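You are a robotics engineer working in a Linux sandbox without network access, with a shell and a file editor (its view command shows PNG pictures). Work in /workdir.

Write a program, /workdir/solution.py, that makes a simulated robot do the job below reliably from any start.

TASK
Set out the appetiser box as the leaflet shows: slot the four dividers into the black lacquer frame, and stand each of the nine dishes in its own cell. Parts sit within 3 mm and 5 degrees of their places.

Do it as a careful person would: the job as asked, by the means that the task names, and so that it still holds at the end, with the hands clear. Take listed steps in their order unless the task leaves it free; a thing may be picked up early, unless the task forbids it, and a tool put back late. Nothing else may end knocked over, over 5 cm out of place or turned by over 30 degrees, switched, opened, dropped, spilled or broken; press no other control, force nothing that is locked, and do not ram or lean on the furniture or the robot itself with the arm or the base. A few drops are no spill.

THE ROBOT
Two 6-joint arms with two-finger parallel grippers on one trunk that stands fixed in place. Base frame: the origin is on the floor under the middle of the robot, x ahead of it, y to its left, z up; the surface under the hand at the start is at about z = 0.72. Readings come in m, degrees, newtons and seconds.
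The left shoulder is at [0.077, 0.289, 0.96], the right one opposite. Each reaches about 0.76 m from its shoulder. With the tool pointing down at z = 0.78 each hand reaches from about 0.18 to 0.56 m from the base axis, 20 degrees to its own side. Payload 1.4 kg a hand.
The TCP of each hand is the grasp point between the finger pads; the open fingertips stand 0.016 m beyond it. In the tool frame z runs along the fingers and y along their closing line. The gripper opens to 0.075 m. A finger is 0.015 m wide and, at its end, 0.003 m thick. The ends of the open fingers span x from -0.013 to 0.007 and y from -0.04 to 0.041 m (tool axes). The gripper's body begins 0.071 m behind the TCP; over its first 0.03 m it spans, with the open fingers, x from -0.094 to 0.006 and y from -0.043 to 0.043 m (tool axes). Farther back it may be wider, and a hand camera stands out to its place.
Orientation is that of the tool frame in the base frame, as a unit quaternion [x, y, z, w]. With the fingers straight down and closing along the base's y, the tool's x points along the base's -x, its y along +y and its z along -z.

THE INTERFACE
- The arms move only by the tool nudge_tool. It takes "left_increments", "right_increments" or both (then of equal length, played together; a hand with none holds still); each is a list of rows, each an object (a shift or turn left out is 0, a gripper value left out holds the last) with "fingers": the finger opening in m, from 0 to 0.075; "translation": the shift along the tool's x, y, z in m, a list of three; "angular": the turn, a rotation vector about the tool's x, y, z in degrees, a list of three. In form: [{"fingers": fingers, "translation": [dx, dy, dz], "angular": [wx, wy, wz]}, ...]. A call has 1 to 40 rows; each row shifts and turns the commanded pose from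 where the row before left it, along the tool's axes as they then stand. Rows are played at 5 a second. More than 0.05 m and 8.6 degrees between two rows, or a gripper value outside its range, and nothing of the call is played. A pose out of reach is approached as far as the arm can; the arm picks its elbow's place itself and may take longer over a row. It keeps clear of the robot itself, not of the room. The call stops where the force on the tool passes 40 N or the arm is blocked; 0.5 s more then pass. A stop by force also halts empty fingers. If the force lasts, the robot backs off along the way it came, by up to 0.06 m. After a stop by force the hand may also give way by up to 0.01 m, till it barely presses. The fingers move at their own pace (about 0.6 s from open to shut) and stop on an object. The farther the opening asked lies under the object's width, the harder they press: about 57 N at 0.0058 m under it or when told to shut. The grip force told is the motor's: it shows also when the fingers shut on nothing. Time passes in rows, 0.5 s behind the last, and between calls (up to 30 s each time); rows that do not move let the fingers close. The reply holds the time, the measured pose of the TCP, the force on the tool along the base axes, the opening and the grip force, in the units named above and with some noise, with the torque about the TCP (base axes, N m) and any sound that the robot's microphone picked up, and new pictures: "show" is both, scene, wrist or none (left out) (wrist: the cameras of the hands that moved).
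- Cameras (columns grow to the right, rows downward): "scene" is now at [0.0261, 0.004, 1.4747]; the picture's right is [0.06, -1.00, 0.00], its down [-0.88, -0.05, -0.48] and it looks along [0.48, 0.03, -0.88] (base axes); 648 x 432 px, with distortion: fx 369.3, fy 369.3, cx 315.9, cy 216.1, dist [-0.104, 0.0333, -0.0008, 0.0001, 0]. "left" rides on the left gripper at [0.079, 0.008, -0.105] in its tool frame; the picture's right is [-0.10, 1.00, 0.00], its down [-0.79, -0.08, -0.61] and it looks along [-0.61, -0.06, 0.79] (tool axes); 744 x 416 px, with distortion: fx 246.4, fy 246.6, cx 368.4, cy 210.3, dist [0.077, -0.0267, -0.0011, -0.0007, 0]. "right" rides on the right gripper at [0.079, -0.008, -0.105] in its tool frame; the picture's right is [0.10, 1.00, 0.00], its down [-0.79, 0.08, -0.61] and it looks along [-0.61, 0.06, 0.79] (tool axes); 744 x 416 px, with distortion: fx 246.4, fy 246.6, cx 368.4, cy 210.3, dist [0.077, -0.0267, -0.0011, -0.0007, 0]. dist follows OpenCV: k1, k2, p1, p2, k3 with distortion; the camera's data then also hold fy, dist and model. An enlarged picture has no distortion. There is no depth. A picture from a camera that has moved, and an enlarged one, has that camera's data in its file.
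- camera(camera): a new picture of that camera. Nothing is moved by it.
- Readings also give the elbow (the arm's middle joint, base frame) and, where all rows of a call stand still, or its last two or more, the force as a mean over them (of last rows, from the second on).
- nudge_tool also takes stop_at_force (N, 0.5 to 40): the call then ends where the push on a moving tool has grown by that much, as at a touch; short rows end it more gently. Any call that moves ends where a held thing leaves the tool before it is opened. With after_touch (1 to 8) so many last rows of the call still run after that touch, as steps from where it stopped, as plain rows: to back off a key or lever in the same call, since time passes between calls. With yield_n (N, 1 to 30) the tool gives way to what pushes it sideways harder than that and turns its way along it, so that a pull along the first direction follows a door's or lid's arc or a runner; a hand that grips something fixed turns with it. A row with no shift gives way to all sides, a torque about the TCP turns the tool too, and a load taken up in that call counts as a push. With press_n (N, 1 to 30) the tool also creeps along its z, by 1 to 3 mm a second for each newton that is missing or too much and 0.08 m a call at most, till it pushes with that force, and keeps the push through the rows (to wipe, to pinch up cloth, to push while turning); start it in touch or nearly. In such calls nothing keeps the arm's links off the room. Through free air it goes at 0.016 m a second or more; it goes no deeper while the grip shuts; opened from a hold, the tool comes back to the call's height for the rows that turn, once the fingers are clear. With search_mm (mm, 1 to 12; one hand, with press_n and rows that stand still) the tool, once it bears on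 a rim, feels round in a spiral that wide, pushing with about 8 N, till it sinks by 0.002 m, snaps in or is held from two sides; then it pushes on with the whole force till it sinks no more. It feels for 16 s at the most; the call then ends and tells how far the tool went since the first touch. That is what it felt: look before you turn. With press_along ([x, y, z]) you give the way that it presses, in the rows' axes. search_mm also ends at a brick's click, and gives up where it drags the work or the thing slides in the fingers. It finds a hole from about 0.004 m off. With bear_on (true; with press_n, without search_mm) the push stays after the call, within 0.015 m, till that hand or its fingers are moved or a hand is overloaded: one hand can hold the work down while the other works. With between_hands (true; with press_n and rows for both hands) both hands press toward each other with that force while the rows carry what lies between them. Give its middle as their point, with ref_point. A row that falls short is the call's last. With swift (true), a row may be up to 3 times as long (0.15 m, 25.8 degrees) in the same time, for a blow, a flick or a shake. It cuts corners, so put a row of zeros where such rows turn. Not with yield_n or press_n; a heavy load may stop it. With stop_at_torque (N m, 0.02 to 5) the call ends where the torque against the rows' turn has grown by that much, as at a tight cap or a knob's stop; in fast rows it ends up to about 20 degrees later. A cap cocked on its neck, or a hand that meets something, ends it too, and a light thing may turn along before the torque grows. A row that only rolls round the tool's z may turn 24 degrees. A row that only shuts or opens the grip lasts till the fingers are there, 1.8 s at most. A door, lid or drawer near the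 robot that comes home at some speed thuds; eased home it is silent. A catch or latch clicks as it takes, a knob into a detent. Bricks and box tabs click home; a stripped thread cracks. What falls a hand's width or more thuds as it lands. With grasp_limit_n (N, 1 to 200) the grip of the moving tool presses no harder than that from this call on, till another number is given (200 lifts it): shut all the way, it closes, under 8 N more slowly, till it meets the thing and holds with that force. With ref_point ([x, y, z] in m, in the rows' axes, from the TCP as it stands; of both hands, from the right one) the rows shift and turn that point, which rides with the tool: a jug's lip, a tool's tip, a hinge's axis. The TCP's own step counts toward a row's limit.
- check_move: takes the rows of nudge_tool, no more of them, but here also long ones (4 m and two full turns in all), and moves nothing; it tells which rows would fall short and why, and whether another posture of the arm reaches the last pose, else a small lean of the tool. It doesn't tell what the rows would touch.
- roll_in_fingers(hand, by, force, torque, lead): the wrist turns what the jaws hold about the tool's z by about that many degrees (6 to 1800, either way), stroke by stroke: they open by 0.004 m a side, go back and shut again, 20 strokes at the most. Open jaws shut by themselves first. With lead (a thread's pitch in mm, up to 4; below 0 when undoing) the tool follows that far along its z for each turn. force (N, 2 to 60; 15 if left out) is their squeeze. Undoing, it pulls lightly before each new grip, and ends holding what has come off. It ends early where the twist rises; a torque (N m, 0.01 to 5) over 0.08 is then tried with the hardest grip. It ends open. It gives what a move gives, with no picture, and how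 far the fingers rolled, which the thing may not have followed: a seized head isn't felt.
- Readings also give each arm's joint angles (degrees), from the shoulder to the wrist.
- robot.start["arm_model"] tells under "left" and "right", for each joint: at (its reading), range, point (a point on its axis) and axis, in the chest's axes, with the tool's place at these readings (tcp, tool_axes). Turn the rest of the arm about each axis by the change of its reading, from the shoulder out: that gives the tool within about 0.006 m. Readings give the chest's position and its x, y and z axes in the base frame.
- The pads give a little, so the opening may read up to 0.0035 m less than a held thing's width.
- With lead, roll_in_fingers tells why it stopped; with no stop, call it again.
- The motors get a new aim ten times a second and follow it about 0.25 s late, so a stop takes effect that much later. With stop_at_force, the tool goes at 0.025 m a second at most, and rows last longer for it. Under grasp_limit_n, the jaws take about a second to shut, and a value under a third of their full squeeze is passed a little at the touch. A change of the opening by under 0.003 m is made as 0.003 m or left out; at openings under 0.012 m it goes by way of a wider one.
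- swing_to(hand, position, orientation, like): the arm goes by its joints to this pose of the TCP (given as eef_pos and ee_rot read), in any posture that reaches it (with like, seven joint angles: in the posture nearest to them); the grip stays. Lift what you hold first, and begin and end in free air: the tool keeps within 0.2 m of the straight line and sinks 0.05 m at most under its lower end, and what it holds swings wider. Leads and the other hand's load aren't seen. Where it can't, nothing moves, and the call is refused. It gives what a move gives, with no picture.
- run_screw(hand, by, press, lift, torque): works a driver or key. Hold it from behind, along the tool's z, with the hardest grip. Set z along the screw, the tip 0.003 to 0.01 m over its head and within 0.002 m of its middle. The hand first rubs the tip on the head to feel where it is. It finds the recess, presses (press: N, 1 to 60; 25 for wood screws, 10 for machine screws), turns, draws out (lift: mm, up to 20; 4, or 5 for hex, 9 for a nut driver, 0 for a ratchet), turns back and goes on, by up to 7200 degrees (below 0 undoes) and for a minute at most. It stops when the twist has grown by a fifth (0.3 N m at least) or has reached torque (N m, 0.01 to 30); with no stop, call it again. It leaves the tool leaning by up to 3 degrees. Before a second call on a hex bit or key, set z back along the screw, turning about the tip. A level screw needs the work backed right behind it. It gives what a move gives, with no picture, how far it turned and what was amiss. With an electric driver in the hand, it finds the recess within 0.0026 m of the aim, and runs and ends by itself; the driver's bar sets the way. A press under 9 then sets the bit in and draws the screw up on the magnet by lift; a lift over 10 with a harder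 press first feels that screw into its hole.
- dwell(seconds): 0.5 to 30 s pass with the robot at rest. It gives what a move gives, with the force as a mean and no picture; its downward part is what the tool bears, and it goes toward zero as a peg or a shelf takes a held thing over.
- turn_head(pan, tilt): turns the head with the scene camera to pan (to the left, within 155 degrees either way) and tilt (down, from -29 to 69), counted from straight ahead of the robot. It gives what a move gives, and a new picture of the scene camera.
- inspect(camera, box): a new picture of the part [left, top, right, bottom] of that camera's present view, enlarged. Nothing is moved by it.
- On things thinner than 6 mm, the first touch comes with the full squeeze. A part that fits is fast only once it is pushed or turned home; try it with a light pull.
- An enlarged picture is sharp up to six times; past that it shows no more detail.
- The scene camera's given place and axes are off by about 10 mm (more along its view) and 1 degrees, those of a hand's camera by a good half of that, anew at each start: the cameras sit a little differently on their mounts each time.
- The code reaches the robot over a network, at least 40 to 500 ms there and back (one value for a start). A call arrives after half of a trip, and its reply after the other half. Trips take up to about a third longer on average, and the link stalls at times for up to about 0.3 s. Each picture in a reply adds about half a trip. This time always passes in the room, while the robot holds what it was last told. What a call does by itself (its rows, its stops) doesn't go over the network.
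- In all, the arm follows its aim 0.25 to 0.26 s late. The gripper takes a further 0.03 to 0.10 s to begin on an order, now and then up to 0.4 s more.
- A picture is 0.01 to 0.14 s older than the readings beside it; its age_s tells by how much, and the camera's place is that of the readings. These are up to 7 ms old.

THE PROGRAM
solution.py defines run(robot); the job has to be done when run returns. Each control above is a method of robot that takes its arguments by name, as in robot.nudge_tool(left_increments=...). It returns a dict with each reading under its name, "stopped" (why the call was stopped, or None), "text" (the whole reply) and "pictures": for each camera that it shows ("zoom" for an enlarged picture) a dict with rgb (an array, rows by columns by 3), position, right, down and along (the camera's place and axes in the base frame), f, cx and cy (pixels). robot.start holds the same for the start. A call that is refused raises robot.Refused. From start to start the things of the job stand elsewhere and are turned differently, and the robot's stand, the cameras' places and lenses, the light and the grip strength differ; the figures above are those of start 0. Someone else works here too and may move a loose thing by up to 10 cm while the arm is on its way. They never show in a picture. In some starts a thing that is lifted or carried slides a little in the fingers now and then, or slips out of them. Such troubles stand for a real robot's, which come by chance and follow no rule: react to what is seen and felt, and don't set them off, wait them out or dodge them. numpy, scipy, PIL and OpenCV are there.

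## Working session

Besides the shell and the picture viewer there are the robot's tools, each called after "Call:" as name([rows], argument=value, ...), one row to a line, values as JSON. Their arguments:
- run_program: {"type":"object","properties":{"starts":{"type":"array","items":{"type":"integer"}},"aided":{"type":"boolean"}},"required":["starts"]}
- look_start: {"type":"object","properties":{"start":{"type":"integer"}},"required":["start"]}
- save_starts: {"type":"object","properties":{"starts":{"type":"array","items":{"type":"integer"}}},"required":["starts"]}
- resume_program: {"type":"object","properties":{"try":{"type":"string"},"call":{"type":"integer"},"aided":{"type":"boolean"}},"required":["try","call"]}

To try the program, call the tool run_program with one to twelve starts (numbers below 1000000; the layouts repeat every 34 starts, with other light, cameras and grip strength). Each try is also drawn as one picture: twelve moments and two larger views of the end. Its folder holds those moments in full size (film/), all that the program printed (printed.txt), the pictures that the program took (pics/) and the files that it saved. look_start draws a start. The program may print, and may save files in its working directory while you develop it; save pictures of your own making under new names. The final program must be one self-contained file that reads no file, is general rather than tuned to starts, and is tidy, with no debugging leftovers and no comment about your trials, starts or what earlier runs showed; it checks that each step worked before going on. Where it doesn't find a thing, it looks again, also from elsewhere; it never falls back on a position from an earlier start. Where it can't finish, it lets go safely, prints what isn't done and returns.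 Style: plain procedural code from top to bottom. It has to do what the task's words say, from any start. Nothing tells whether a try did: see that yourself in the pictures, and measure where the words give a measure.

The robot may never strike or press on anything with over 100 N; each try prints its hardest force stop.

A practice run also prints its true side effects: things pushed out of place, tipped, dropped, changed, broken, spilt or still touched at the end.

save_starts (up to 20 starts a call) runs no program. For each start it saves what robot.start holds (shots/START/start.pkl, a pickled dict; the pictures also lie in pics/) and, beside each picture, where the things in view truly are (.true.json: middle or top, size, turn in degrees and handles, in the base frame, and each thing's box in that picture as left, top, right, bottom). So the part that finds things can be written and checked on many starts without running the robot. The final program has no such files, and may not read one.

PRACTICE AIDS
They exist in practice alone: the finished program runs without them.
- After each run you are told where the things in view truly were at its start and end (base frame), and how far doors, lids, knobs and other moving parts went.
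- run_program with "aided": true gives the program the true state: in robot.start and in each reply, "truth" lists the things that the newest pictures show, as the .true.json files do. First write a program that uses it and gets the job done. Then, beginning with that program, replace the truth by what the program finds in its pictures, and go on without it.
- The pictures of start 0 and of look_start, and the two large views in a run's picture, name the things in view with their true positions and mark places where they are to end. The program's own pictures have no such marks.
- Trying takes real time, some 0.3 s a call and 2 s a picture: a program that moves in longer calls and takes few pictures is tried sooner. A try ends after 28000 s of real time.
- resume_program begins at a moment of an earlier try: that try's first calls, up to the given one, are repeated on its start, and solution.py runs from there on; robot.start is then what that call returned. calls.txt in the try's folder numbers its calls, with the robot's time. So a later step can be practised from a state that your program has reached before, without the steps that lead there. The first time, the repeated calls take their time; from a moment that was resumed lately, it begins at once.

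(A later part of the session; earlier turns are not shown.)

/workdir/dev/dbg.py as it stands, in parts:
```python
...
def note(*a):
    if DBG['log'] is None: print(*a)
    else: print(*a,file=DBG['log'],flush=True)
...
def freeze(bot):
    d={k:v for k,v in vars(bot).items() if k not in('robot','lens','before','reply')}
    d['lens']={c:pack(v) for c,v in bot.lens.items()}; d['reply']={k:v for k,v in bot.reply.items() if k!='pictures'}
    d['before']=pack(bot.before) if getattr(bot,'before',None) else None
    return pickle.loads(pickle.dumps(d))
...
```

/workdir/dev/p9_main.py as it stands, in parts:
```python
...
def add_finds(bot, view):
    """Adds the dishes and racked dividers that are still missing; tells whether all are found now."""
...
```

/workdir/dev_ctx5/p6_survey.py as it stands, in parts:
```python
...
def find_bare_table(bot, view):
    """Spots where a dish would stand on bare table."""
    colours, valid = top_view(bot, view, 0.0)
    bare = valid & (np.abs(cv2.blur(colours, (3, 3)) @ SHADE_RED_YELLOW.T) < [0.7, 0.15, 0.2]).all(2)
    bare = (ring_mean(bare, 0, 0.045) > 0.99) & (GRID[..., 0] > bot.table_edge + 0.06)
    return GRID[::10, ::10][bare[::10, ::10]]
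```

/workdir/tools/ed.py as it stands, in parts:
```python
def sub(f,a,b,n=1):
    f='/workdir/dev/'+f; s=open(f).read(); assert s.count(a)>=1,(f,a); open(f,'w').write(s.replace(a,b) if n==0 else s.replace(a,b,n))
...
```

```bash
cd /workdir && cat dev/p9_main.py dev/dbg.py dev/e12.py tools/mk.sh tools/ed.py tools/sum.py
```

```text
# ---------------------------------------------------------------- looking over the table

HEAD_TURNS = ((0, 58), (-22, 52), (22, 52), (0, 68))


def travel(bot, hand, goal, fingers=None):
    """Takes the hand up, then over the things on the table."""
    here = tool_now(bot, hand)
    raised = [shifted(T, max(0.0, TABLE + 0.11 - T[2, 3]) * UP) for T in (here, goal)]
    move(bot, hand, raised[0])
    move(bot, hand, raised[1], goal, step=0.045, fingers=None if hand == bot.bar_hand else fingers)


def park(bot, hand):
    rest = tool_pose([0.22, 0.45 * SIDE[hand], 1.0], 20 * SIDE[hand])
    if norm(tool_now(bot, hand)[:3, 3] - rest[:3, 3]) > 0.04:
        travel(bot, hand, rest, 0.075)
    if hand in bot.adrift:
        swing_home(bot, hand)


def turn_head(bot, turn):
    if bot.head != turn:
        bot.reply, bot.head = bot.robot.turn_head(pan=turn[0], tilt=turn[1]), turn
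    return look(bot, "scene")


def table_views(bot):
    """Pictures of the table: from the head in several turns, then from each hand."""
    for turn in HEAD_TURNS:
        yield turn_head(bot, turn)
    for hand, side in SIDE.items():
        for yaw in (25 * side, -10 * side, -45 * side):
            travel(bot, hand, tool_pose(np.r_[ARM_BASE[hand] + 0.36 * turned(yaw)[:2, 0], 0.98], yaw), 0.075)
            yield look(bot, hand)
        park(bot, hand)


def locate_frame(bot, view):
    place = find_frame(bot, view)
    if place is None:
        return False
    shift = place - bot.state[FRAME]
    shift[2] = np.radians(wrapped(np.degrees(shift[2]), 90))
    if norm(shift[:2]) > 0.025 or abs(shift[2]) > 0.1:
        assume(bot, FRAME, bot.state[FRAME] + shift if bot.seated else place, [0.012, 0.012, 0.05])
    return see_frame(bot, [view, look_at(bot, view.camera, frame_corners(bot))])


def add_finds(bot, view):
    """Adds the dishes and racked dividers that are still missing; tells whether all are found now."""
    for foot in (0.0, FRAME_FLOOR):
        for name, (spot, _) in find_dishes(bot, view, foot).items():
            if foot_height(bot, spot) == foot and all(norm(spot - at) > 0.035 for at in bot.dishes.values()):
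                bot.dishes.setdefault(name, spot)
    racked = [colour for colour, _, _ in SLOTS[len(bot.seated) + holds_bar(bot):]]
    for colour in BAR_TINT:
        bot.bars[colour] = max(bot.bars[colour], find_bars(bot, view, colour)[:racked.count(colour)], key=len)
    return len(bot.dishes) == len(CELLS) and sum(map(len, bot.bars.values())) == len(racked)


def survey(bot):
    """Finds everything anew, looking from one place after another until nothing is missing."""
    for hand in SIDE:
        park(bot, hand)
    bot.cov[MOUNT["scene"], MOUNT["scene"]] += spread(0.003, 0.05)
    bot.dishes, bot.bars, frame_seen = {}, {colour: [] for colour in BAR_TINT}, False
    for view in table_views(bot):
        frame_seen = frame_seen or locate_frame(bot, view)
        if frame_seen and add_finds(bot, view):
            break
    note('   survey', view.camera, bot.head, len(bot.dishes), [len(b) for b in bot.bars.values()], bot.state[FRAME])
    if not frame_seen:
        raise Trouble("the frame is not to be seen")
    for hand in SIDE:
        park(bot, hand)
    if view.camera != "scene" or bot.head != HEAD_TURNS[0]:
        view = turn_head(bot, HEAD_TURNS[0])
    if not bot.seated and not bot.rack:
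        bot.rack = [place for places in bot.bars.values() for place in places]
    if bot.table_edge is None:
        nearest = min([spot[0] - DISH_RADIUS for spot in bot.dishes.values()] + [frame_corners(bot)[:, 0].min()])
        bot.table_edge = find_table_edge(bot, view, nearest)
    bot.bare = find_bare_table(bot, view)


def calibration_poses(hand, centre):
    out, side = centre - ARM_BASE[hand], SIDE[hand]
    for aside, swing, short, height, lean in ((0, 0, 0.15, 0.21, 60), (15, -45, 0.07, 0.15, 50), (-4, 35, 0.07, 0.15, 50)):
        spot = ARM_BASE[hand] + min(norm(out) - short, 0.47) * turned(heading(out) + aside * side)[:2, 0]
        tilt = lean - heading([norm(centre - spot) + 0.24, height + 0.05])
        yield tool_pose(np.r_[spot, TABLE + height], heading(out) + swing * side, tilt, -swing * side / 5)


def calibrate_arm(bot, hand):
    """Looks at the frame from several sides, which tells how far off the arm's readings are."""
    seen = 0
    for T in calibration_poses(hand, bot.state[FRAME][:2]):
        travel(bot, hand, T, 0.075)
        view = look(bot, hand)
        calibrate_fingers(bot, view)
        seen += see_frame(bot, [view, look_at(bot, hand, frame_corners(bot), 25)])
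    park(bot, hand)
    if seen < 2:
        raise Trouble(f"the {hand} hand's camera does not find the frame")
    bot.calibrated.add(hand)


# ---------------------------------------------------------------- the job

SETBACKS, CORRECTIONS, TOLERANCE = 4, 3, 0.003


def new_bot(robot):
    """All that is known of the robot and the table."""
    state, cov = first_belief()
    lens = {camera: make_view(picture, camera) for camera, picture in robot.start["pictures"].items()}
    command = {hand: read_pose(robot.start, hand) for hand in SIDE}
    bot = SimpleNamespace(
        robot=robot, reply=robot.start, state=state, cov=cov, lens=lens, command=command, adrift=set(SIDE), head=None,
        mount={hand: inv(command[hand]) @ lens[hand].pose for hand in SIDE},
        last_look={hand: lens[hand].pose for hand in SIDE}, calibrated=set(), grasp=np.eye(4),
        table_edge=None, bare=None, rack=[], bars={}, bar_hand=None, bar_from=None, seated=[],
        dishes={}, corrections=dict.fromkeys(CELLS, 0), standing=set())
    for hand in SIDE:
        calibrate_fingers(bot, lens[hand])
    return bot


def bring_frame(bot):
    """Draws the frame to where both hands reach all of it, moving dishes that are in its way."""
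    for _ in range(12):
        inside = [name for name, spot in bot.dishes.items() if foot_height(bot, spot)]
        if bot.seated or bot.bar_hand or (within_reach(bot.state[FRAME]) and not inside):
            return
        way, blocking = plan_drag(bot)
        blocking = inside + blocking
        note('== frame', bot.state[FRAME], blocking)
        if blocking:
            put_aside(bot, blocking[0], swept(way))
        else:
            drag_frame(bot, way)
        survey(bot)
    raise Trouble("the frame is still out of reach")


def dish_miss(bot, name):
    """The way from the middle of its cell to a dish as the head sees it, or None if it is not in there."""
    if name not in bot.dishes:
        raise Trouble(f"the {name} dish is not to be seen")
    if norm(bot.dishes[name] - cell_spot(bot, name)) > 0.02:
        return None
    assume(bot, TARGET, np.r_[bot.dishes[name], 0], [0.003, 0.003, 0.001])
    if not see_standing_dish(bot, "scene", FRAME_FLOOR):
        hand = min(SIDE, key=lambda hand: norm(bot.dishes[name] - ARM_BASE[hand]))
        examine(bot, hand, name)
        see_frame(bot, [look(bot, hand)])
        park(bot, hand)
    note('   HEAD', name, mm(np.r_[(bot.state[TARGET][:2] - cell_spot(bot, name)) @ on_table(bot.state[FRAME])[:2, :2], 0]), true_miss(bot, name))
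    return bot.state[TARGET][:2] - cell_spot(bot, name)


def serve_dish(bot, name):
    """Works on a dish until it is seen to stand in its place; tells whether anything had to be moved."""
    bot.standing.discard(name)
    for moves in range(8):
        miss, corrections = dish_miss(bot, name), bot.corrections[name]
        if miss is not None and norm(miss) < TOLERANCE * (0.67 + 0.3 * min(corrections / CORRECTIONS, 1)):
            bot.standing.add(name)
            return moves > 0
        note('==', name, bot.state[FRAME])
        bot.corrections[name] += miss is not None
        set_dish(bot, name, -0.4 * miss if miss is not None and norm(miss) < 0.004 else np.zeros(2))
        survey(bot)
    raise Trouble(f"the {name} dish won't stand in its place")


def do_job(bot):
    """Goes on from wherever the job stands, in the leaflet's order."""
    survey(bot)
    for hand in SIDE:
        if hand not in bot.calibrated:
            calibrate_arm(bot, hand)
            survey(bot)
    bring_frame(bot)
    for slot in SLOTS[len(bot.seated):]:
        note('== bar', slot, bot.state[FRAME])
        set_bar(bot, slot)
        survey(bot)
    while any([serve_dish(bot, name) for name in CELLS]):
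        pass


def set_down(bot, hand):
    """Lowers what the hand holds until it touches something."""
    here = tool_now(bot, hand)
    with suppress(Trouble):
        move(bot, hand, shifted(here, (TABLE + 0.02 - here[2, 3]) * UP), step=0.005, stop_at_force=8)


def back_off(bot):
    """Opens each hand, unless it has a divider, and raises it."""
    if not holds_bar(bot):
        bot.bar_hand = None
    for hand in SIDE:
        with suppress(Trouble, bot.robot.Refused):
            if holds_dish(bot, hand):
                set_down(bot, hand)
            if hand != bot.bar_hand:
                grip(bot, hand, min(max(opening(bot, hand) + 0.011, 0.024), 0.075))
            here = tool_now(bot, hand)
            move(bot, hand, shifted(here, max(0.0, TABLE + 0.11 - here[2, 3]) * UP), step=0.01)


def give_up(bot):
    """Puts down a held divider, clears the hands and tells what is left."""
    if holds_bar(bot):
        with suppress(Trouble, bot.robot.Refused):
            rack_bar(bot, bot.bar_hand)
    if holds_bar(bot):
        set_down(bot, bot.bar_hand)
    bot.bar_hand = None
    back_off(bot)
    left = [f"a {colour} divider" for colour, _, _ in SLOTS[len(bot.seated):]]
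    print("Not done:", ", ".join(left + [f"the {name} dish" for name in CELLS if name not in bot.standing]))


def run(robot):
    bot = new_bot(robot)
    for _ in range(SETBACKS):
        try:
            do_job(bot)
            print("The four dividers are in and the nine dishes stand in their cells.")
            return
        except (Trouble, robot.Refused) as trouble:
            print("Setback:", trouble)
            back_off(bot)
    give_up(bot)
import pickle,sys
np.set_printoptions(precision=4,suppress=True,linewidth=170)
DBG={'n':0,'save':True,'keep':True,'log':None,'short':[]}
def note(*a):
    if DBG['log'] is None: print(*a)
    else: print(*a,file=DBG['log'],flush=True)
def debug(views,fit,outline,surprise,guess,expected,jump,spans):
    f=sys._getframe(2); tag=f.f_code.co_name
    if tag=='see_dish': tag=f.f_back.f_code.co_name
    tag=tag[4:]+'_'+views[0].camera[0]
    DBG['n']+=1
    if DBG.get('say',1): note(f"   [{DBG['n']}] {tag} found={fit.found} share={fit.share:.2f} surprise={surprise[0]:.1f}/{surprise[1]:.1f}")
    if not DBG['save']: return
    E=outline(inv(fit.pose)[:3,3])
    if DBG.get('keep') and (fit.share<0.62 or surprise[1]>4): pickle.dump(dict(views=[{k:(cv2.imencode('.png',x)[1] if k in('rgb','hidden') else x) for k,x in vars(v).items() if k!='tone'} for v in views],E=E,guess=guess,expected=expected,jump=jump,spans=spans,fit=vars(fit)),open(f"f{DBG['n']:03d}_{tag}.pkl",'wb'))
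    for i,v in enumerate(views):
        im=(255*(v.rgb/255.)**0.7).astype(np.uint8)[...,::-1].copy()
        X=apply(fit.pose,E[:,:3]); uv=project(v,X[X[:,2]>0.02]); ok=is_clear(v,uv)
        for u,o in zip(uv,ok):
            if (np.abs(u)<2000).all(): cv2.circle(im,tuple(np.round(u*16).astype(int).tolist()),12,(0,255,0) if o else (255,0,255),-1,cv2.LINE_AA,4)
        cv2.imwrite(f"d{DBG['n']:03d}_{tag}{i}.jpg",im,[cv2.IMWRITE_JPEG_QUALITY,80])
def truth(r,name): return [t for t in r['truth'] if name in t['name']]
def mm(p): return np.r_[np.array(p[:3])*1000,p[3:]].round(2)
class Proxy:
    def __init__(s,r): s.r=r; s.n=0; s.start=r.start; s.Refused=r.Refused
    def __getattr__(s,k):
        def call(**a):
            s.n+=1; f=sys._getframe(1); names=[]
            while f and len(names)<5: names.append(f.f_code.co_name); f=f.f_back
            r=getattr(s.r,k)(**a)
            if 'truth' in r: s.truth=r['truth']
            if k=='nudge_tool':
                h='left' if 'left_increments' in a else 'right'
                extra=[l for l in r['text'].split('\n') if l and not l.startswith(('time_s','left_','right_','chest','head pan','left joints allow','right joints allow','stopped in'))]
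                note(f"      #{s.n} {r['time_s']}s {h[0]} {[n for n in names if n not in('play','move','carry','<genexpr>','<listcomp>')][:2]} {len(a[h+'_increments'])} p={r[h+'_eef_pos']} w={r[h+'_width']} g={r[h+'_finger_force']} F={r[h+'_ft_force']}",'STOP '+str(r['stopped']) if r['stopped'] else '','TEXT '+' '.join(extra) if extra else '')
            return r
        return call
def true_things(bot): return {t['name']:t for t in getattr(bot.robot,'truth',[])}
def true_miss(bot,name):
    t=true_things(bot); f=t.get('lacquer frame'); d=t.get(name+' dish')
    if not f or not d: return ''
    yaw=np.degrees(bot.state[FRAME][2]); yaw+=wrapped(f['yaw']-yaw,90)
    return 'TRUE '+str((1000*((np.array(d['centre'])-f['centre'])[:2]@turned(yaw)[:2,:2]-CELLS[name])).round(1))
def pack(v): return {k:(cv2.imencode('.png',x)[1] if k in('rgb','hidden') else x) for k,x in vars(v).items() if k!='tone'}
def unpack(d):
    d=dict(d); d['rgb']=cv2.imdecode(d['rgb'],1); d['hidden']=cv2.imdecode(d['hidden'],0)
    d['tone']=cv2.GaussianBlur(np.sqrt(d['rgb'].astype(np.float32)+4),(0,0),0.7); return SimpleNamespace(**d)
def freeze(bot):
    d={k:v for k,v in vars(bot).items() if k not in('robot','lens','before','reply')}
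    d['lens']={c:pack(v) for c,v in bot.lens.items()}; d['reply']={k:v for k,v in bot.reply.items() if k!='pictures'}
    d['before']=pack(bot.before) if getattr(bot,'before',None) else None
    return pickle.loads(pickle.dumps(d))
def thaw(d,robot=None):
    bot=SimpleNamespace(**d); bot.robot=robot; bot.lens={c:unpack(v) for c,v in d['lens'].items()}
    bot.before=unpack(d['before']) if d['before'] else None
    return bot
def revive(robot,seated):
    r=robot.dwell(seconds=0.5); r['pictures']={c:robot.camera(camera=c)['pictures'][c] for c in ('left','right','scene')}
    robot.start=r; bot=new_bot(robot); bot.seated=SLOTS[:seated]; back_off(bot)
    for hand in SIDE: park(bot,hand)
    v=turn_head(bot,HEAD_TURNS[0]); bot.dishes={}; bot.bars={c:[] for c in BAR_TINT}
    bot.seated=[]; bot.state[FRAME]=find_frame(bot,v); loosen(bot,FRAME,[.012,.012,.05]); bot.seated=SLOTS[:seated]
    add_finds(bot,v); locate_frame(bot,v)
    for hand in SIDE: calibrate_arm(bot,hand)
    return bot
job=run
def run(robot):
    global print
    DBG['log']=open('log.txt','w'); plain=print; proxy=Proxy(robot)
    def both(*a,**k):
        plain(*[str(x)[:70] for x in a],**k)
        if 'file' not in k:
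            plain('PRINT',*a,file=DBG['log'],flush=True)
            plain('TRUTH',[(t['name'],t['centre'],t['yaw'],t['tilt']) for t in getattr(proxy,'truth',[])],file=DBG['log'],flush=True)
    def quiet(*a,**k):
        if 'file' in k: plain(*a,**k)
        else: both(*a,**k)
    print=quiet
    job(proxy)
#!/bin/bash
cd /workdir; cat dev/p[0-9]_*.py dev/dbg.py dev/$1.py > solution.py
def sub(f,a,b,n=1):
    f='/workdir/dev/'+f; s=open(f).read(); assert s.count(a)>=1,(f,a); open(f,'w').write(s.replace(a,b) if n==0 else s.replace(a,b,n))
def between(f,a,b,new):
    f='/workdir/dev/'+f; s=open(f).read(); i=s.index(a); j=s.index(b,i) if b else len(s); open(f,'w').write(s[:i]+new+s[j:])
import sys,glob,re
for d in sorted(glob.glob(f'/workdir/runs/{sys.argv[1]}_start{sys.argv[2] if len(sys.argv)>2 else ""}*')):
    out=[]; head={}
    for l in open(d+'/log.txt'):
        l=l.strip()
        if l.startswith('== bar'): out.append(l[9:10].upper()+':')
        elif l.startswith('== frame'): out.append('F')
        elif l.startswith('== '): out.append(l[3:6])
        elif l.startswith('bar '):
            g=[[float(x) for x in re.findall(r'-?\d+\.?\d*',t)] for t in re.findall(r'\[([^\]]*)\]',l)]
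            out.append(f'A({g[1][0]:.0f},{g[1][2]:.0f},{g[1][4]:.0f})' if g[2][2] else '' if out[-1][0]=='A' else 't' if g[0][4]>6 else 'h'); out[-1]=out[-1] or '.'
        elif l.startswith('home'):
            v=[float(x) for x in re.findall(r'-?\d+\.?\d*',l)]; out.append(f'={max(v[:2]):.0f}'+('' if 'True' in l else '?'))
        elif l.startswith('stood'): out[-1]+='+'
        elif l.startswith('aside'): out.append('a')
        elif l.startswith('miss') and 'False' in l: out.append('m?')
        elif l.startswith('survey') and not l.startswith('survey scene (0, 58)'): out.append('S'+l[7])
        elif l.startswith('HEAD'):
            v=[float(x) for x in re.findall(r'-?\d+\.?\d*',l.split('TRUE')[0])]; head[l[5:8]]=(v[0]**2+v[1]**2)**.5
        elif l.startswith('PRINT'): out.append('!'+l[6:50].replace('Setback: ','')+'!')
        elif l.startswith('#') and ('STOP' in l or 'TEXT' in l): out.append('<'+l.split()[0]+' '+re.search(r"\['(\w+)",l).group(1)+' '+re.split('STOP |TEXT ',l)[1].replace('stopped in ','')[:52]+'>')
    print(d.split('start')[1],' '.join(out),'| head max %.1f'%max(head.values(),default=0))
```

```bash
cd /workdir && ls runs | tail -30 && ls runs/033_start115 runs/033_start115/pics runs/030_start115 runs/030_start115/pics | head -80 && cat dev/e14.py dev/e15.py && cat tools/mont.py tools/o2.py
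```

```text
024_start34
024_start36
024_start42
025_start102
025_start103
025_start105
025_start106
025_start107
025_start108
025_start109
025_start111
025_start112
025_start113
025_start114
025_start115
026_start0
027_start106
027_start112
027_start115
027_start116
027_start117
027_start118
027_start119
027_start120
028_start115
029_start115
030_start115
031_start0
032_start0
033_start115
runs/030_start115:
calls.txt
film
film.png
log.txt
pics
printed.txt
solution.py

runs/030_start115/pics:
721_zoom.json
721_zoom.png
723_scene.json
723_scene.png
726_scene.json
726_scene.png
728_scene.json
728_scene.png

runs/033_start115:
calls.txt
case.pkl
d001_frame_s0.jpg
d001_frame_s1.jpg
d002_frame_l0.jpg
d002_frame_l1.jpg
d003_frame_l0.jpg
d003_frame_l1.jpg
d004_frame_l0.jpg
d004_frame_l1.jpg
d005_frame_r0.jpg
d005_frame_r1.jpg
d006_frame_r0.jpg
d006_frame_r1.jpg
d007_frame_r0.jpg
d007_frame_r1.jpg
f002_frame_l.pkl
f003_frame_l.pkl
film
film.png
log.txt
pics
printed.txt
solution.py

runs/033_start115/pics:
726_left.json
726_left.png
727_right.json
727_right.png
728_scene.json
728_scene.png
738_scene.json
738_scene.png
739_scene.json
739_scene.png
740_zoom.json
740_zoom.png
743_left.json
743_left.png
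744_zoom.json
744_zoom.png
747_left.json
747_left.png
748_zoom.json
748_zoom.png
751_left.json
751_left.png
752_zoom.json
752_zoom.png
757_right.json
757_right.png
758_zoom.json
758_zoom.png
761_right.json
761_right.png
762_zoom.json
762_zoom.png
765_right.json
765_right.png
FORCE=14
def run(robot):
    DBG['log']=open('log.txt','w')
    r=robot.start; T=read_pose(r,'right'); bot=SimpleNamespace(robot=robot,reply=r,command={'right':T})
    def show(tag):
        r=robot.camera(camera='scene'); t=truth(r,'plum')
        print(tag,bot.reply['time_s'],bot.reply['right_width'],bot.reply['right_finger_force'],bot.reply['right_eef_pos'],[(x['centre'],x['yaw'],x['tilt']) for x in t])
    try:
        play(bot,'right',[T],0.0,grasp_limit_n=FORCE); show('closed')
        a=shifted(T,0.01*UP); play(bot,'right',line_between(T,a,0.005,7))
        b=shifted(T,0.07*UP); c=shifted(b,[-0.15,0.1,0])
        for k in range(4):
            play(bot,'right',line_between(bot.command['right'],b,0.02,7)+line_between(b,c,0.02,7)); show('over')
            play(bot,'right',line_between(c,b,0.02,7))
    except Trouble as e:
        print(e); show('lost'); robot.dwell(seconds=2); show('later')
def run(robot):
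    DBG['log']=open('log.txt','w'); robot=Proxy(robot)
    bot=revive(robot,4); v=turn_head(bot,HEAD_TURNS[0]); t=true_things(bot)
    off=bot.state[FRAME][:2]-t['lacquer frame']['centre'][:2]; spot=np.array(t['plum dish']['centre'][:2])+off
    out=[]
    for T in viewpoints('right',spot)[:3]+[tool_pose(np.r_[spot-[0.03,0],TABLE+0.06],0,45)]:
        travel(bot,'right',T,0.075)
        out.append([pack(look(bot,'right')),pack(look_at(bot,'right',box_corners(np.r_[spot-0.04,TABLE],np.r_[spot+0.04,TABLE+0.05])))])
    pickle.dump(dict(bot=freeze(bot),spot=spot,views=out),open('case.pkl','wb'))
import sys,cv2,numpy as np
# usage: mont.py cols scale gamma files...
cols=int(sys.argv[1]); sc=float(sys.argv[2]); g=float(sys.argv[3])
import os
if os.path.exists("/workdir/tmp/a.png"): os.remove("/workdir/tmp/a.png")
ims=[cv2.imread(f) for f in sys.argv[4:] if os.path.exists(f) or print("missing",f)]
ims=[cv2.resize(i,None,fx=sc,fy=sc,interpolation=cv2.INTER_AREA if sc<1 else cv2.INTER_CUBIC) for i in ims]
H=max(i.shape[0] for i in ims); W=max(i.shape[1] for i in ims)
rows=(len(ims)+cols-1)//cols
out=np.zeros((rows*H,cols*W,3),np.uint8)
for k,i in enumerate(ims):
    out[k//cols*H:k//cols*H+i.shape[0],k%cols*W:k%cols*W+i.shape[1]]=(255*(i/255.)**g).astype(np.uint8)
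cv2.imwrite('/workdir/tmp/a.png',out)
import json,glob,sys
for f in sorted(glob.glob('/workdir/dev/p[0-9]_*.py'))+['/workdir/dev/dbg.py']: exec(open(f).read())
DBG['save']=False
def load(path,cam=None):
    j=json.load(open(path+'.json')); j['rgb']=cv2.imread(path+'.png')[...,::-1].copy()
    return make_view(j,cam or path.split('_')[-1])
def overlay(v,T,E,name='/workdir/tmp/a.png',sc=1):
    im=(255*(v.rgb/255.)**0.7).astype(np.uint8)[...,::-1].copy(); im=cv2.resize(im,None,fx=sc,fy=sc,interpolation=cv2.INTER_CUBIC)
    X=apply(T,E[:,:3]); uv=project(v,X[X[:,2]>0.02]); ok=is_clear(v,uv)
    for u,o in zip((uv+0.5)*sc-0.5,ok):
        if (np.abs(u)<3000).all(): cv2.circle(im,tuple(np.round(u*16).astype(int).tolist()),12,(0,255,0) if o else (255,0,255),-1,cv2.LINE_AA,4)
    if name: cv2.imwrite(name,im)
    return im
```

```bash
cd /workdir && cp -r dev dev_ctx6 && python3 - <<'E'
import sys; sys.path.insert(0,'tools')
from ed import *
sub('p9_main.py','''    bot.bare = find_bare_table(bot, view)
''','''    bot.bare = find_bare_table(bot, view)
    if complete:
        bot.before = view
''')
sub('p9_main.py','''        if frame_seen and add_finds(bot, view):
            break
''','''        complete = frame_seen and add_finds(bot, view)
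        if complete:
            break
''')
sub('p9_main.py','table_edge=None, bare=None,','table_edge=None, bare=None, before=None,')
sub('p9_main.py','''            print("Setback:", trouble)
''','''            print("Setback:", trouble)
            keep_case(bot)
''')
open('dev/dbg.py','a').write('''def keep_case(bot):
    n=getattr(bot.robot,'n',0); pickle.dump(freeze(bot),open(f'bot{n}.pkl','wb')); note('CASE',n)
''')
E
bash tools/mk.sh e12; python3 -c "import solution"; for s in 110 121 127 149 133 140 146 150; do echo -n "$s:$((s%34)) "; done
```

```text
110:8 121:19 127:25 149:13 133:31 140:4 146:10 150:14 
```

Call:
run_program(starts=[110,121,127,149,133,106,112,116], aided=true)

```text
start 110: the program ran to its end; ended at 903 s after 652 calls; force stops 0; side effects: none; picture: runs/034_start110/film.png
truly, at the start (base frame, m): lacquer frame middle [0.619, 0.015, 0.735], turned -97.0 degrees; red divider middle [0.54, 0.348, 0.735], turned 0.0 degrees; pale divider middle [0.54, 0.296, 0.735], turned 0.0 degrees; red divider middle [0.54, 0.244, 0.735], turned 0.0 degrees; pale divider middle [0.54, 0.192, 0.735], turned 0.0 degrees; edamame dish middle [0.428, -0.224, 0.742], turned -77.0 degrees; tofu dish middle [0.559, -0.346, 0.742], turned -109.0 degrees; pumpkin dish middle [0.39, -0.046, 0.742], turned -87.0 degrees; black bean dish middle [0.679, -0.183, 0.742], turned 135.0 degrees; radish dish middle [0.456, -0.432, 0.742], turned -44.0 degrees; roe dish middle [0.783, -0.203, 0.742], turned 144.0 degrees; omelette dish middle [0.657, -0.341, 0.742], turned -178.0 degrees; cucumber dish middle [0.358, -0.132, 0.742], turned -113.0 degrees; plum dish middle [0.747, -0.386, 0.742], turned 47.0 degrees
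truly, at the end (base frame, m): lacquer frame middle [0.421, -0.036, 0.735], turned -91.0 degrees; red divider middle [0.385, -0.036, 0.739], turned -91.0 degrees; pale divider middle [0.422, 0.0, 0.739], turned -1.0 degrees; red divider middle [0.458, -0.037, 0.739], turned -91.0 degrees; pale divider middle [0.421, -0.073, 0.739], turned -1.0 degrees; edamame dish middle [0.496, 0.035, 0.75], turned -51.0 degrees; tofu dish middle [0.496, -0.038, 0.75], turned -72.0 degrees; pumpkin dish middle [0.495, -0.111, 0.75], turned -102.0 degrees; black bean dish middle [0.423, 0.039, 0.75], turned 166.0 degrees; radish dish middle [0.422, -0.037, 0.75], turned 10.0 degrees; roe dish middle [0.421, -0.11, 0.75], turned 156.0 degrees; omelette dish middle [0.348, 0.039, 0.75], turned -124.0 degrees; cucumber dish middle [0.349, -0.035, 0.75], turned -100.0 degrees; plum dish middle [0.347, -0.109, 0.75], turned 88.0 degrees
The four dividers are in and the nine dishes stand in their cells.

start 121: the program ran to its end; ended at 1041 s after 710 calls; force stops 0; side effects: none; picture: runs/034_start121/film.png
truly, at the start (base frame, m): lacquer frame middle [0.497, 0.116, 0.735], turned -111.0 degrees; red divider middle [0.54, 0.448, 0.735], turned 0.0 degrees; pale divider middle [0.54, 0.396, 0.735], turned 0.0 degrees; red divider middle [0.54, 0.344, 0.735], turned 0.0 degrees; pale divider middle [0.54, 0.292, 0.735], turned 0.0 degrees; edamame dish middle [0.475, -0.262, 0.742], turned -176.0 degrees; tofu dish middle [0.47, -0.117, 0.742], turned 147.0 degrees; pumpkin dish middle [0.733, -0.037, 0.742], turned -134.0 degrees; black bean dish middle [0.513, -0.402, 0.742], turned 148.0 degrees; radish dish middle [0.663, -0.305, 0.742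], turned -23.0 degrees; roe dish middle [0.587, -0.188, 0.742], turned -167.0 degrees; omelette dish middle [0.383, -0.238, 0.742], turned -45.0 degrees; cucumber dish middle [0.62, -0.105, 0.742], turned 85.0 degrees; plum dish middle [0.382, -0.151, 0.742], turned 65.0 degrees; lantern leaflet middle [0.48, -0.711, 0.873], turned 0.0 degrees
truly, at the end (base frame, m): lacquer frame middle [0.433, 0.018, 0.735], turned -87.0 degrees; red divider middle [0.397, 0.016, 0.739], turned -87.0 degrees; pale divider middle [0.432, 0.054, 0.739], turned 3.0 degrees; red divider middle [0.47, 0.019, 0.739], turned -87.0 degrees; pale divider middle [0.435, -0.019, 0.739], turned 3.0 degrees; edamame dish middle [0.503, 0.092, 0.75], turned -145.0 degrees; tofu dish middle [0.507, 0.02, 0.75], turned 159.0 degrees; pumpkin dish middle [0.511, -0.052, 0.75], turned -77.0 degrees; black bean dish middle [0.43, 0.092, 0.75], turned -147.0 degrees; radish dish middle [0.433, 0.018, 0.75], turned 20.0 degrees; roe dish middle [0.437, -0.055, 0.75], turned -146.0 degrees; omelette dish middle [0.358, 0.087, 0.75], turned -4.0 degrees; cucumber dish middle [0.361, 0.014, 0.75], turned 112.0 degrees; plum dish middle [0.364, -0.06, 0.75], turned 79.0 degrees; lantern leaflet middle [0.48, -0.711, 0.873], turned 0.0 degrees
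Setback: stopped in row 8 (left hand): the held thing left the tool; the comman
Setback: the black bean dish has gone from under the hand
The four dividers are in and the nine dishes stand in their cells.

start 127: the program ran to its end; ended at 1170 s after 601 calls; force stops 0; side effects: none; picture: runs/034_start127/film.png
truly, at the start (base frame, m): lacquer frame middle [0.616, 0.119, 0.735], turned 92.0 degrees; red divider middle [0.49, 0.498, 0.735], turned 0.0 degrees; pale divider middle [0.49, 0.446, 0.735], turned 0.0 degrees; red divider middle [0.49, 0.394, 0.735], turned 0.0 degrees; pale divider middle [0.49, 0.342, 0.735], turned 0.0 degrees; edamame dish middle [0.645, -0.301, 0.742], turned 8.0 degrees; tofu dish middle [0.736, -0.123, 0.742], turned -20.0 degrees; pumpkin dish middle [0.381, 0.253, 0.742], turned 154.0 degrees; black bean dish middle [0.446, -0.022, 0.742], turned 78.0 degrees; radish dish middle [0.306, -0.252, 0.742], turned -28.0 degrees; roe dish middle [0.6, -0.127, 0.742], turned 103.0 degrees; omelette dish middle [0.329, -0.056, 0.742], turned 2.0 degrees; cucumber dish middle [0.34, 0.073, 0.742], turned -176.0 degrees; plum dish middle [0.55, -0.321, 0.742], turned -80.0 degrees
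truly, at the end (base frame, m): lacquer frame middle [0.38, -0.01, 0.735], turned 90.0 degrees; red divider middle [0.343, -0.01, 0.739], turned -90.0 degrees; pale divider middle [0.38, 0.027, 0.739], turned 0.0 degrees; red divider middle [0.416, -0.01, 0.739], turned -90.0 degrees; pale divider middle [0.38, -0.047, 0.739], turned 0.0 degrees; edamame dish middle [0.452, 0.062, 0.75], turned 50.0 degrees; tofu dish middle [0.453, -0.012, 0.75], turned 12.0 degrees; pumpkin dish middle [0.452, -0.084, 0.75], turned 118.0 degrees; black bean dish middle [0.38, 0.063, 0.75], turned 91.0 degrees; radish dish middle [0.381, -0.01, 0.75], turned 3.0 degrees; roe dish middle [0.38, -0.084, 0.75], turned 119.0 degrees; omelette dish middle [0.308, 0.065, 0.75], turned 20.0 degrees; cucumber dish middle [0.307, -0.009, 0.75], turned 171.0 degrees; plum dish middle [0.306, -0.084, 0.75], turned -37.0 degrees; lantern leaflet middle [0.43, -0.661, 0.873], turned 0.0 degrees
The four dividers are in and the nine dishes stand in their cells.

start 149: the program ran to its end; ended at 923 s after 685 calls; force stops 0; side effects: none; picture: runs/034_start149/film.png
truly, at the start (base frame, m): lacquer frame middle [0.557, 0.115, 0.735], turned -97.0 degrees; red divider middle [0.54, 0.448, 0.735], turned 0.0 degrees; pale divider middle [0.54, 0.396, 0.735], turned 0.0 degrees; red divider middle [0.54, 0.344, 0.735], turned 0.0 degrees; pale divider middle [0.54, 0.292, 0.735], turned 0.0 degrees; edamame dish middle [0.461, -0.235, 0.742], turned 23.0 degrees; tofu dish middle [0.641, -0.129, 0.742], turned -95.0 degrees; pumpkin dish middle [0.568, -0.107, 0.742], turned -92.0 degrees; black bean dish middle [0.39, -0.084, 0.742], turned -120.0 degrees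; radish dish middle [0.535, -0.402, 0.742], turned 172.0 degrees; roe dish middle [0.47, -0.07, 0.742], turned -173.0 degrees; omelette dish middle [0.702, -0.371, 0.742], turned -53.0 degrees; cucumber dish middle [0.383, -0.321, 0.742], turned 123.0 degrees; plum dish middle [0.73, -0.122, 0.742], turned -29.0 degrees
truly, at the end (base frame, m): lacquer frame middle [0.415, 0.021, 0.735], turned -90.0 degrees; red divider middle [0.379, 0.021, 0.739], turned -90.0 degrees; pale divider middle [0.416, 0.057, 0.739], turned 0.0 degrees; red divider middle [0.452, 0.021, 0.739], turned -90.0 degrees; pale divider middle [0.416, -0.016, 0.739], turned 0.0 degrees; edamame dish middle [0.489, 0.094, 0.75], turned 57.0 degrees; tofu dish middle [0.49, 0.02, 0.75], turned -75.0 degrees; pumpkin dish middle [0.49, -0.052, 0.75], turned -78.0 degrees; black bean dish middle [0.416, 0.094, 0.75], turned -105.0 degrees; radish dish middle [0.416, 0.02, 0.75], turned -134.0 degrees; roe dish middle [0.416, -0.053, 0.75], turned -167.0 degrees; omelette dish middle [0.343, 0.094, 0.75], turned 27.0 degrees; cucumber dish middle [0.341, 0.021, 0.75], turned 176.0 degrees; plum dish middle [0.343, -0.052, 0.75], turned -2.0 degrees; lantern leaflet middle [0.48, -0.711, 0.873], turned 0.0 degrees
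Setback: the pumpkin dish has gone from under the hand
The four dividers are in and the nine dishes stand in their cells.

start 133: the program ran to its end; ended at 392 s after 262 calls; force stops 0; side effects: andon leaflet was pushed out of place; picture: runs/034_start133/film.png
truly, at the start (base frame, m): lacquer frame middle [0.431, 0.113, 0.735], turned -84.0 degrees; red divider middle [0.39, 0.448, 0.735], turned 0.0 degrees; pale divider middle [0.39, 0.396, 0.735], turned 0.0 degrees; red divider middle [0.39, 0.344, 0.735], turned 0.0 degrees; pale divider middle [0.39, 0.292, 0.735], turned 0.0 degrees; edamame dish middle [0.232, -0.356, 0.742], turned -41.0 degrees; tofu dish middle [0.47, -0.347, 0.742], turned -117.0 degrees; pumpkin dish middle [0.358, -0.241, 0.742], turned 111.0 degrees; black bean dish middle [0.427, -0.081, 0.742], turned -111.0 degrees; radish dish middle [0.337, -0.138, 0.742], turned 16.0 degrees; roe dish middle [0.547, -0.087, 0.742], turned 22.0 degrees; omelette dish middle [0.456, -0.246, 0.742], turned 33.0 degrees; cucumber dish middle [0.557, -0.195, 0.742], turned 179.0 degrees; plum dish middle [0.238, -0.036, 0.742], turned -44.0 degrees; appetiser leaflet middle [0.731, 0.058, 0.853], turned -87.0 degrees
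truly, at the end (base frame, m): lacquer frame middle [0.431, 0.113, 0.735], turned -84.0 degrees; red divider middle [0.39, 0.448, 0.735], turned 0.0 degrees; pale divider middle [0.39, 0.396, 0.735], turned 0.0 degrees; red divider middle [0.39, 0.344, 0.735], turned 0.0 degrees; pale divider middle [0.39, 0.292, 0.735], turned 0.0 degrees; edamame dish middle [0.232, -0.356, 0.742], turned -41.0 degrees; tofu dish middle [0.47, -0.347, 0.742], turned -117.0 degrees; pumpkin dish middle [0.358, -0.241, 0.742], turned 111.0 degrees; black bean dish middle [0.394, -0.321, 0.742], turned -147.0 degrees; radish dish middle [0.549, -0.303, 0.742], turned -19.0 degrees; roe dish middle [0.529, -0.071, 0.742], turned 22.0 degrees; omelette dish middle [0.456, -0.246, 0.742], turned 33.0 degrees; cucumber dish middle [0.557, -0.195, 0.742], turned 179.0 degrees; plum dish middle [0.238, -0.036, 0.742], turned -44.0 degrees; appetiser leaflet middle [0.731, 0.058, 0.853], turned -87.0 degrees
Setback: the radish dish has gone from under the hand
Setback: stopped in row 33 (right hand): the arm was blocked; the commanded pos
Setback: the right hand fell short of its goal
Setback: the roe dish is out of reach
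Not done: a red divider, a red divider, a pale divider, a pale divider, the edam

start 106: the program ran to its end; ended at 712 s after 485 calls; force stops 0; side effects: none; picture: runs/034_start106/film.png
truly, at the start (base frame, m): lacquer frame middle [0.551, -0.078, 0.735], turned -88.0 degrees; red divider middle [0.44, 0.298, 0.735], turned 0.0 degrees; pale divider middle [0.44, 0.246, 0.735], turned 0.0 degrees; red divider middle [0.44, 0.194, 0.735], turned 0.0 degrees; pale divider middle [0.44, 0.142, 0.735], turned 0.0 degrees; edamame dish middle [0.364, -0.541, 0.742], turned 144.0 degrees; tofu dish middle [0.501, -0.273, 0.742], turned 90.0 degrees; pumpkin dish middle [0.298, -0.121, 0.742], turned -85.0 degrees; black bean dish middle [0.606, -0.26, 0.742], turned -80.0 degrees; radish dish middle [0.354, -0.313, 0.742], turned -156.0 degrees; roe dish middle [0.304, -0.204, 0.742], turned -56.0 degrees; omelette dish middle [0.263, 0.033, 0.742], turned -136.0 degrees; cucumber dish middle [0.554, -0.458, 0.742], turned 117.0 degrees; plum dish middle [0.634, -0.341, 0.742], turned 64.0 degrees
truly, at the end (base frame, m): lacquer frame middle [0.384, -0.032, 0.735], turned -89.0 degrees; red divider middle [0.347, -0.032, 0.739], turned -89.0 degrees; pale divider middle [0.384, 0.005, 0.739], turned 1.0 degrees; red divider middle [0.421, -0.031, 0.739], turned -89.0 degrees; pale divider middle [0.385, -0.068, 0.739], turned 1.0 degrees; edamame dish middle [0.457, 0.042, 0.75], turned -136.0 degrees; tofu dish middle [0.459, -0.03, 0.75], turned 121.0 degrees; pumpkin dish middle [0.459, -0.104, 0.75], turned -96.0 degrees; black bean dish middle [0.573, -0.135, 0.746], turned 14.0 degrees; radish dish middle [0.354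, -0.313, 0.742], turned -156.0 degrees; roe dish middle [0.304, -0.204, 0.742], turned -56.0 degrees; omelette dish middle [0.386, 0.381, 0.742], turned -69.0 degrees; cucumber dish middle [0.554, -0.458, 0.742], turned 117.0 degrees; plum dish middle [0.634, -0.341, 0.742], turned 64.0 degrees; sushi boat leaflet middle [0.43, 0.741, 0.873], turned 180.0 degrees
Setback: stopped in row 6 (right hand): the held thing left the tool; the comma
Setback: the black bean dish is not to be seen
Setback: the black bean dish is not to be seen
Setback: the black bean dish is not to be seen
Not done: the black bean dish, the radish dish, the roe dish, the omelette dish,

start 112: the program ran to its end; ended at 535 s after 330 calls; force stops 0; side effects: none; picture: runs/034_start112/film.png
truly, at the start (base frame, m): lacquer frame middle [0.491, 0.019, 0.735], turned -98.0 degrees; red divider middle [0.39, 0.348, 0.735], turned 0.0 degrees; pale divider middle [0.39, 0.296, 0.735], turned 0.0 degrees; red divider middle [0.39, 0.244, 0.735], turned 0.0 degrees; pale divider middle [0.39, 0.192, 0.735], turned 0.0 degrees; edamame dish middle [0.343, -0.28, 0.742], turned -52.0 degrees; tofu dish middle [0.223, -0.144, 0.742], turned -98.0 degrees; pumpkin dish middle [0.245, -0.24, 0.742], turned 69.0 degrees; black bean dish middle [0.431, -0.299, 0.742], turned 168.0 degrees; radish dish middle [0.363, -0.404, 0.742], turned -48.0 degrees; roe dish middle [0.541, -0.373, 0.742], turned 125.0 degrees; omelette dish middle [0.233, -0.379, 0.742], turned -63.0 degrees; cucumber dish middle [0.277, 0.058, 0.742], turned 137.0 degrees; plum dish middle [0.434, -0.166, 0.742], turned -101.0 degrees
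truly, at the end (base frame, m): lacquer frame middle [0.386, -0.001, 0.735], turned -90.0 degrees; red divider middle [0.349, -0.001, 0.739], turned -90.0 degrees; pale divider middle [0.386, 0.036, 0.739], turned 0.0 degrees; red divider middle [0.422, -0.001, 0.739], turned -90.0 degrees; pale divider middle [0.386, -0.037, 0.739], turned 0.0 degrees; edamame dish middle [0.458, 0.075, 0.75], turned -41.0 degrees; tofu dish middle [0.223, -0.144, 0.742], turned -98.0 degrees; pumpkin dish middle [0.245, -0.24, 0.742], turned 69.0 degrees; black bean dish middle [0.431, -0.299, 0.742], turned 168.0 degrees; radish dish middle [0.363, -0.404, 0.742], turned -48.0 degrees; roe dish middle [0.541, -0.373, 0.742], turned 125.0 degrees; omelette dish middle [0.233, -0.379, 0.742], turned -63.0 degrees; cucumber dish middle [0.362, 0.446, 0.742], turned -149.0 degrees; plum dish middle [0.434, -0.166, 0.742], turned -101.0 degrees; sushi boat leaflet middle [0.38, 0.791, 0.873], turned 180.0 degrees
Setback: the tofu dish has gone from under the hand
Setback: the tofu dish has gone from under the hand
Setback: the tofu dish has gone from under the hand
Setback: the tofu dish has gone from under the hand
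Not done: the tofu dish, the pumpkin dish, the black bean dish, the radish dish,

start 116: the program ran to its end; ended at 842 s after 576 calls; force stops 0; side effects: none; picture: runs/034_start116/film.png
truly, at the start (base frame, m): lacquer frame middle [0.474, 0.075, 0.735], turned 88.0 degrees; red divider middle [0.39, 0.398, 0.735], turned 0.0 degrees; pale divider middle [0.39, 0.346, 0.735], turned 0.0 degrees; red divider middle [0.39, 0.294, 0.735], turned 0.0 degrees; pale divider middle [0.39, 0.242, 0.735], turned 0.0 degrees; edamame dish middle [0.361, -0.387, 0.742], turned -60.0 degrees; tofu dish middle [0.634, -0.214, 0.742], turned -93.0 degrees; pumpkin dish middle [0.472, -0.233, 0.742], turned 144.0 degrees; black bean dish middle [0.233, -0.403, 0.742], turned -174.0 degrees; radish dish middle [0.264, -0.037, 0.742], turned 56.0 degrees; roe dish middle [0.566, -0.101, 0.742], turned -118.0 degrees; omelette dish middle [0.231, -0.156, 0.742], turned 134.0 degrees; cucumber dish middle [0.664, -0.307, 0.742], turned 125.0 degrees; plum dish middle [0.464, -0.137, 0.742], turned -50.0 degrees
truly, at the end (base frame, m): lacquer frame middle [0.415, -0.004, 0.735], turned 94.0 degrees; red divider middle [0.378, -0.007, 0.739], turned -86.0 degrees; pale divider middle [0.413, 0.032, 0.739], turned 4.0 degrees; red divider middle [0.452, -0.002, 0.739], turned -86.0 degrees; pale divider middle [0.417, -0.041, 0.739], turned 3.0 degrees; edamame dish middle [0.483, 0.072, 0.75], turned 0.0 degrees; tofu dish middle [0.489, 0.0, 0.75], turned -66.0 degrees; pumpkin dish middle [0.493, -0.073, 0.75], turned 163.0 degrees; black bean dish middle [0.41, 0.069, 0.75], turned -153.0 degrees; radish dish middle [0.416, -0.005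, 0.75], turned 43.0 degrees; roe dish middle [0.324, -0.259, 0.746], turned 159.0 degrees; omelette dish middle [0.231, -0.156, 0.742], turned 134.0 degrees; cucumber dish middle [0.664, -0.307, 0.742], turned 125.0 degrees; plum dish middle [0.397, -0.276, 0.742], turned -69.0 degrees; lantern leaflet middle [0.33, -0.761, 0.873], turned 0.0 degrees
Setback: stopped in row 7 (left hand): the held thing left the tool; the comman
Setback: stopped in row 12 (right hand): the held thing left the tool; the comm
Setback: the roe dish is not to be seen
Setback: the roe dish is not to be seen
Not done: the roe dish, the omelette dish, the cucumber dish, the plum dish
```

```bash
cd /workdir && python3 tools/sum.py 034 && ls runs/034_start*/bot*.pkl
```

```text
106 F a F a F R: A(-1,2,-0) . h =3 R: A(-1,1,0) . h =3 P: A(-0,1,0) . h =1 P: A(-0,3,-0) . h =1 eda+ tof++ pum++ bla <#356 carry_dish row 6 (right hand): the held thing left the tool; th> !stopped in row 6 (right hand): the ! Sr !the black bean dish is not to be se! Sr !the black bean dish is not to be se! Sr !the black bean dish is not to be se! !Not done: the black bean dish, the radish di! | head max 1.8
110 F a F a F R: A(0,-2,0) . h =2 R: A(-0,-1,0) . h =2 P: A(1,-0,0) . h =0 P: A(-0,1,1) . t h =1 eda+++ tof++ pum+ bla a bla++++ rad+ roe a roe+ ome a ome++++ cuc+ plu a plu+ !The four dividers are in and the nine dishes! | head max 1.6
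112 F a F Ss R: A(-3,1,3) . h =3 R: A(-1,0,1) . h =2 P: A(-1,1,0) . h =0 P: A(-0,2,0) . h =1 eda+ tof !the tofu dish has gone from under t! tof !the tofu dish has gone from under t! tof !the tofu dish has gone from under t! tof !the tofu dish has gone from under t! !Not done: the tofu dish, the pumpkin dish, t! | head max 1.7
116 F a F a F R: A(-10,-1,2) . h =2 R: A(-2,7,3) . h h h =11 A(-6,-7,-2) . h h =1 P: <#215 take_bar row 7 (left hand): the held thing left the tool; the> !stopped in row 7 (left hand): the h! P: A(-1,-6,2) . h =0 P: A(0,-1,3) . h =0 eda+ tof++ pum+ bla++ rad+++ roe <#482 carry_dish row 12 (right hand): the held thing left the tool; t> !stopped in row 12 (right hand): the! Sr !the roe dish is not to be seen! Sr !the roe dish is not to be seen! !Not done: the roe dish, the omelette dish, t! | head max 1.2
121 F a F R: A(-1,3,-0) . h =2 R: A(-0,0,1) . t t t h =3 P: A(1,-5,1) . h =0 P: <#214 take_bar row 8 (left hand): the held thing left the tool; the> !stopped in row 8 (left hand): the h! P: A(-1,-2,2) . h =1 eda++++ eda++ eda++ tof+ pum a pum++++ bla !the black bean dish has gone from u! bla++ rad a rad+ roe++ ome+ cuc+ plu+ !The four dividers are in and the nine dishes! | head max 1.8
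127 F a F a F a F R: A(-1,1,0) . h =2 R: A(-12,-0,0) . h =3 P: A(1,-0,1) . h =0 P: A(0,2,0) . h =1 eda++ eda+ tof a tof+ pum+ bla+ rad++ roe++ ome+ cuc+ plu+ !The four dividers are in and the nine dishes! | head max 1.5
133 Ss Ss F a Ss F a !the radish dish has gone from under! Ss F a Sr F a <#168 carry_dish row 33 (right hand): the arm was blocked; the comman> <#169 carry_dish stops so far: 1> <#170 carry_dish stops so far: 1> <#171 carry_dish stops so far: 1> <#172 grip stops so far: 1> <#173 rise stops so far: 1> !stopped in row 33 (right hand): the! <#174 grip stops so far: 1> <#175 back_off stops so far: 1> <#176 grip stops so far: 1> <#177 back_off stops so far: 1> <#179 travel stops so far: 1> <#180 travel stops so far: 1> Ss F <#193 travel stops so far: 1> <#194 travel stops so far: 1> a <#199 take_dish stops so far: 1> <#201 take_dish stops so far: 1> <#203 grip stops so far: 1> <#204 carry_dish stops so far: 1> <#205 carry_dish row 40 (right hand): the arm was blocked (forearm on> <#206 carry_dish the right forearm leant on something, up to 7 N stop> <#207 carry_dish the right forearm leant on something, up to 6 N stop> <#208 carry_dish stops so far: 2> !the right hand fell short of its go! <#209 grip stops so far: 2> <#210 back_off stops so far: 2> <#211 set_down row 6 (right hand): the force on the tool changed by> <#212 grip stops so far: 2> <#213 back_off stops so far: 2> <#215 travel stops so far: 2> <#216 travel stops so far: 2> <#226 travel stops so far: 2> <#227 travel stops so far: 2> <#229 travel stops so far: 2> <#230 travel stops so far: 2> <#232 travel stops so far: 2> <#233 travel stops so far: 2> <#235 travel stops so far: 2> <#236 travel stops so far: 2> <#237 travel stops so far: 2> <#238 travel stops so far: 2> <#240 travel stops so far: 2> <#241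 travel stops so far: 2> <#243 travel stops so far: 2> <#244 travel stops so far: 2> <#246 travel stops so far: 2> <#247 travel stops so far: 2> Sr F <#251 travel stops so far: 2> <#252 travel stops so far: 2> a !the roe dish is out of reach! <#255 grip stops so far: 2> <#256 back_off stops so far: 2> <#257 grip stops so far: 2> <#258 back_off stops so far: 2> <#259 grip stops so far: 2> <#260 back_off stops so far: 2> <#261 grip stops so far: 2> <#262 back_off stops so far: 2> !Not done: a red divider, a red divider, a pa! | head max 0.0
149 F a !the pumpkin dish has gone from unde! F a F a F R: A(-0,-4,-0) . t h =3 R: A(-1,0,-0) . h =1 P: A(1,0,0) . h =-0 P: A(0,0,-0) . h h h =0 eda++++ eda+ tof a tof++ pum+ bla+++ rad++ roe+ ome a ome+ cuc+++ plu a plu+ !The four dividers are in and the nine dishes! | head max 1.7
runs/034_start106/bot356.pkl
runs/034_start106/bot399.pkl
runs/034_start106/bot438.pkl
runs/034_start106/bot477.pkl
runs/034_start112/bot265.pkl
runs/034_start112/bot284.pkl
runs/034_start112/bot303.pkl
runs/034_start112/bot322.pkl
runs/034_start116/bot215.pkl
runs/034_start116/bot482.pkl
runs/034_start116/bot527.pkl
runs/034_start116/bot568.pkl
runs/034_start121/bot214.pkl
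runs/034_start121/bot484.pkl
runs/034_start133/bot173.pkl
runs/034_start133/bot208.pkl
runs/034_start133/bot254.pkl
runs/034_start133/bot87.pkl
runs/034_start149/bot50.pkl
```

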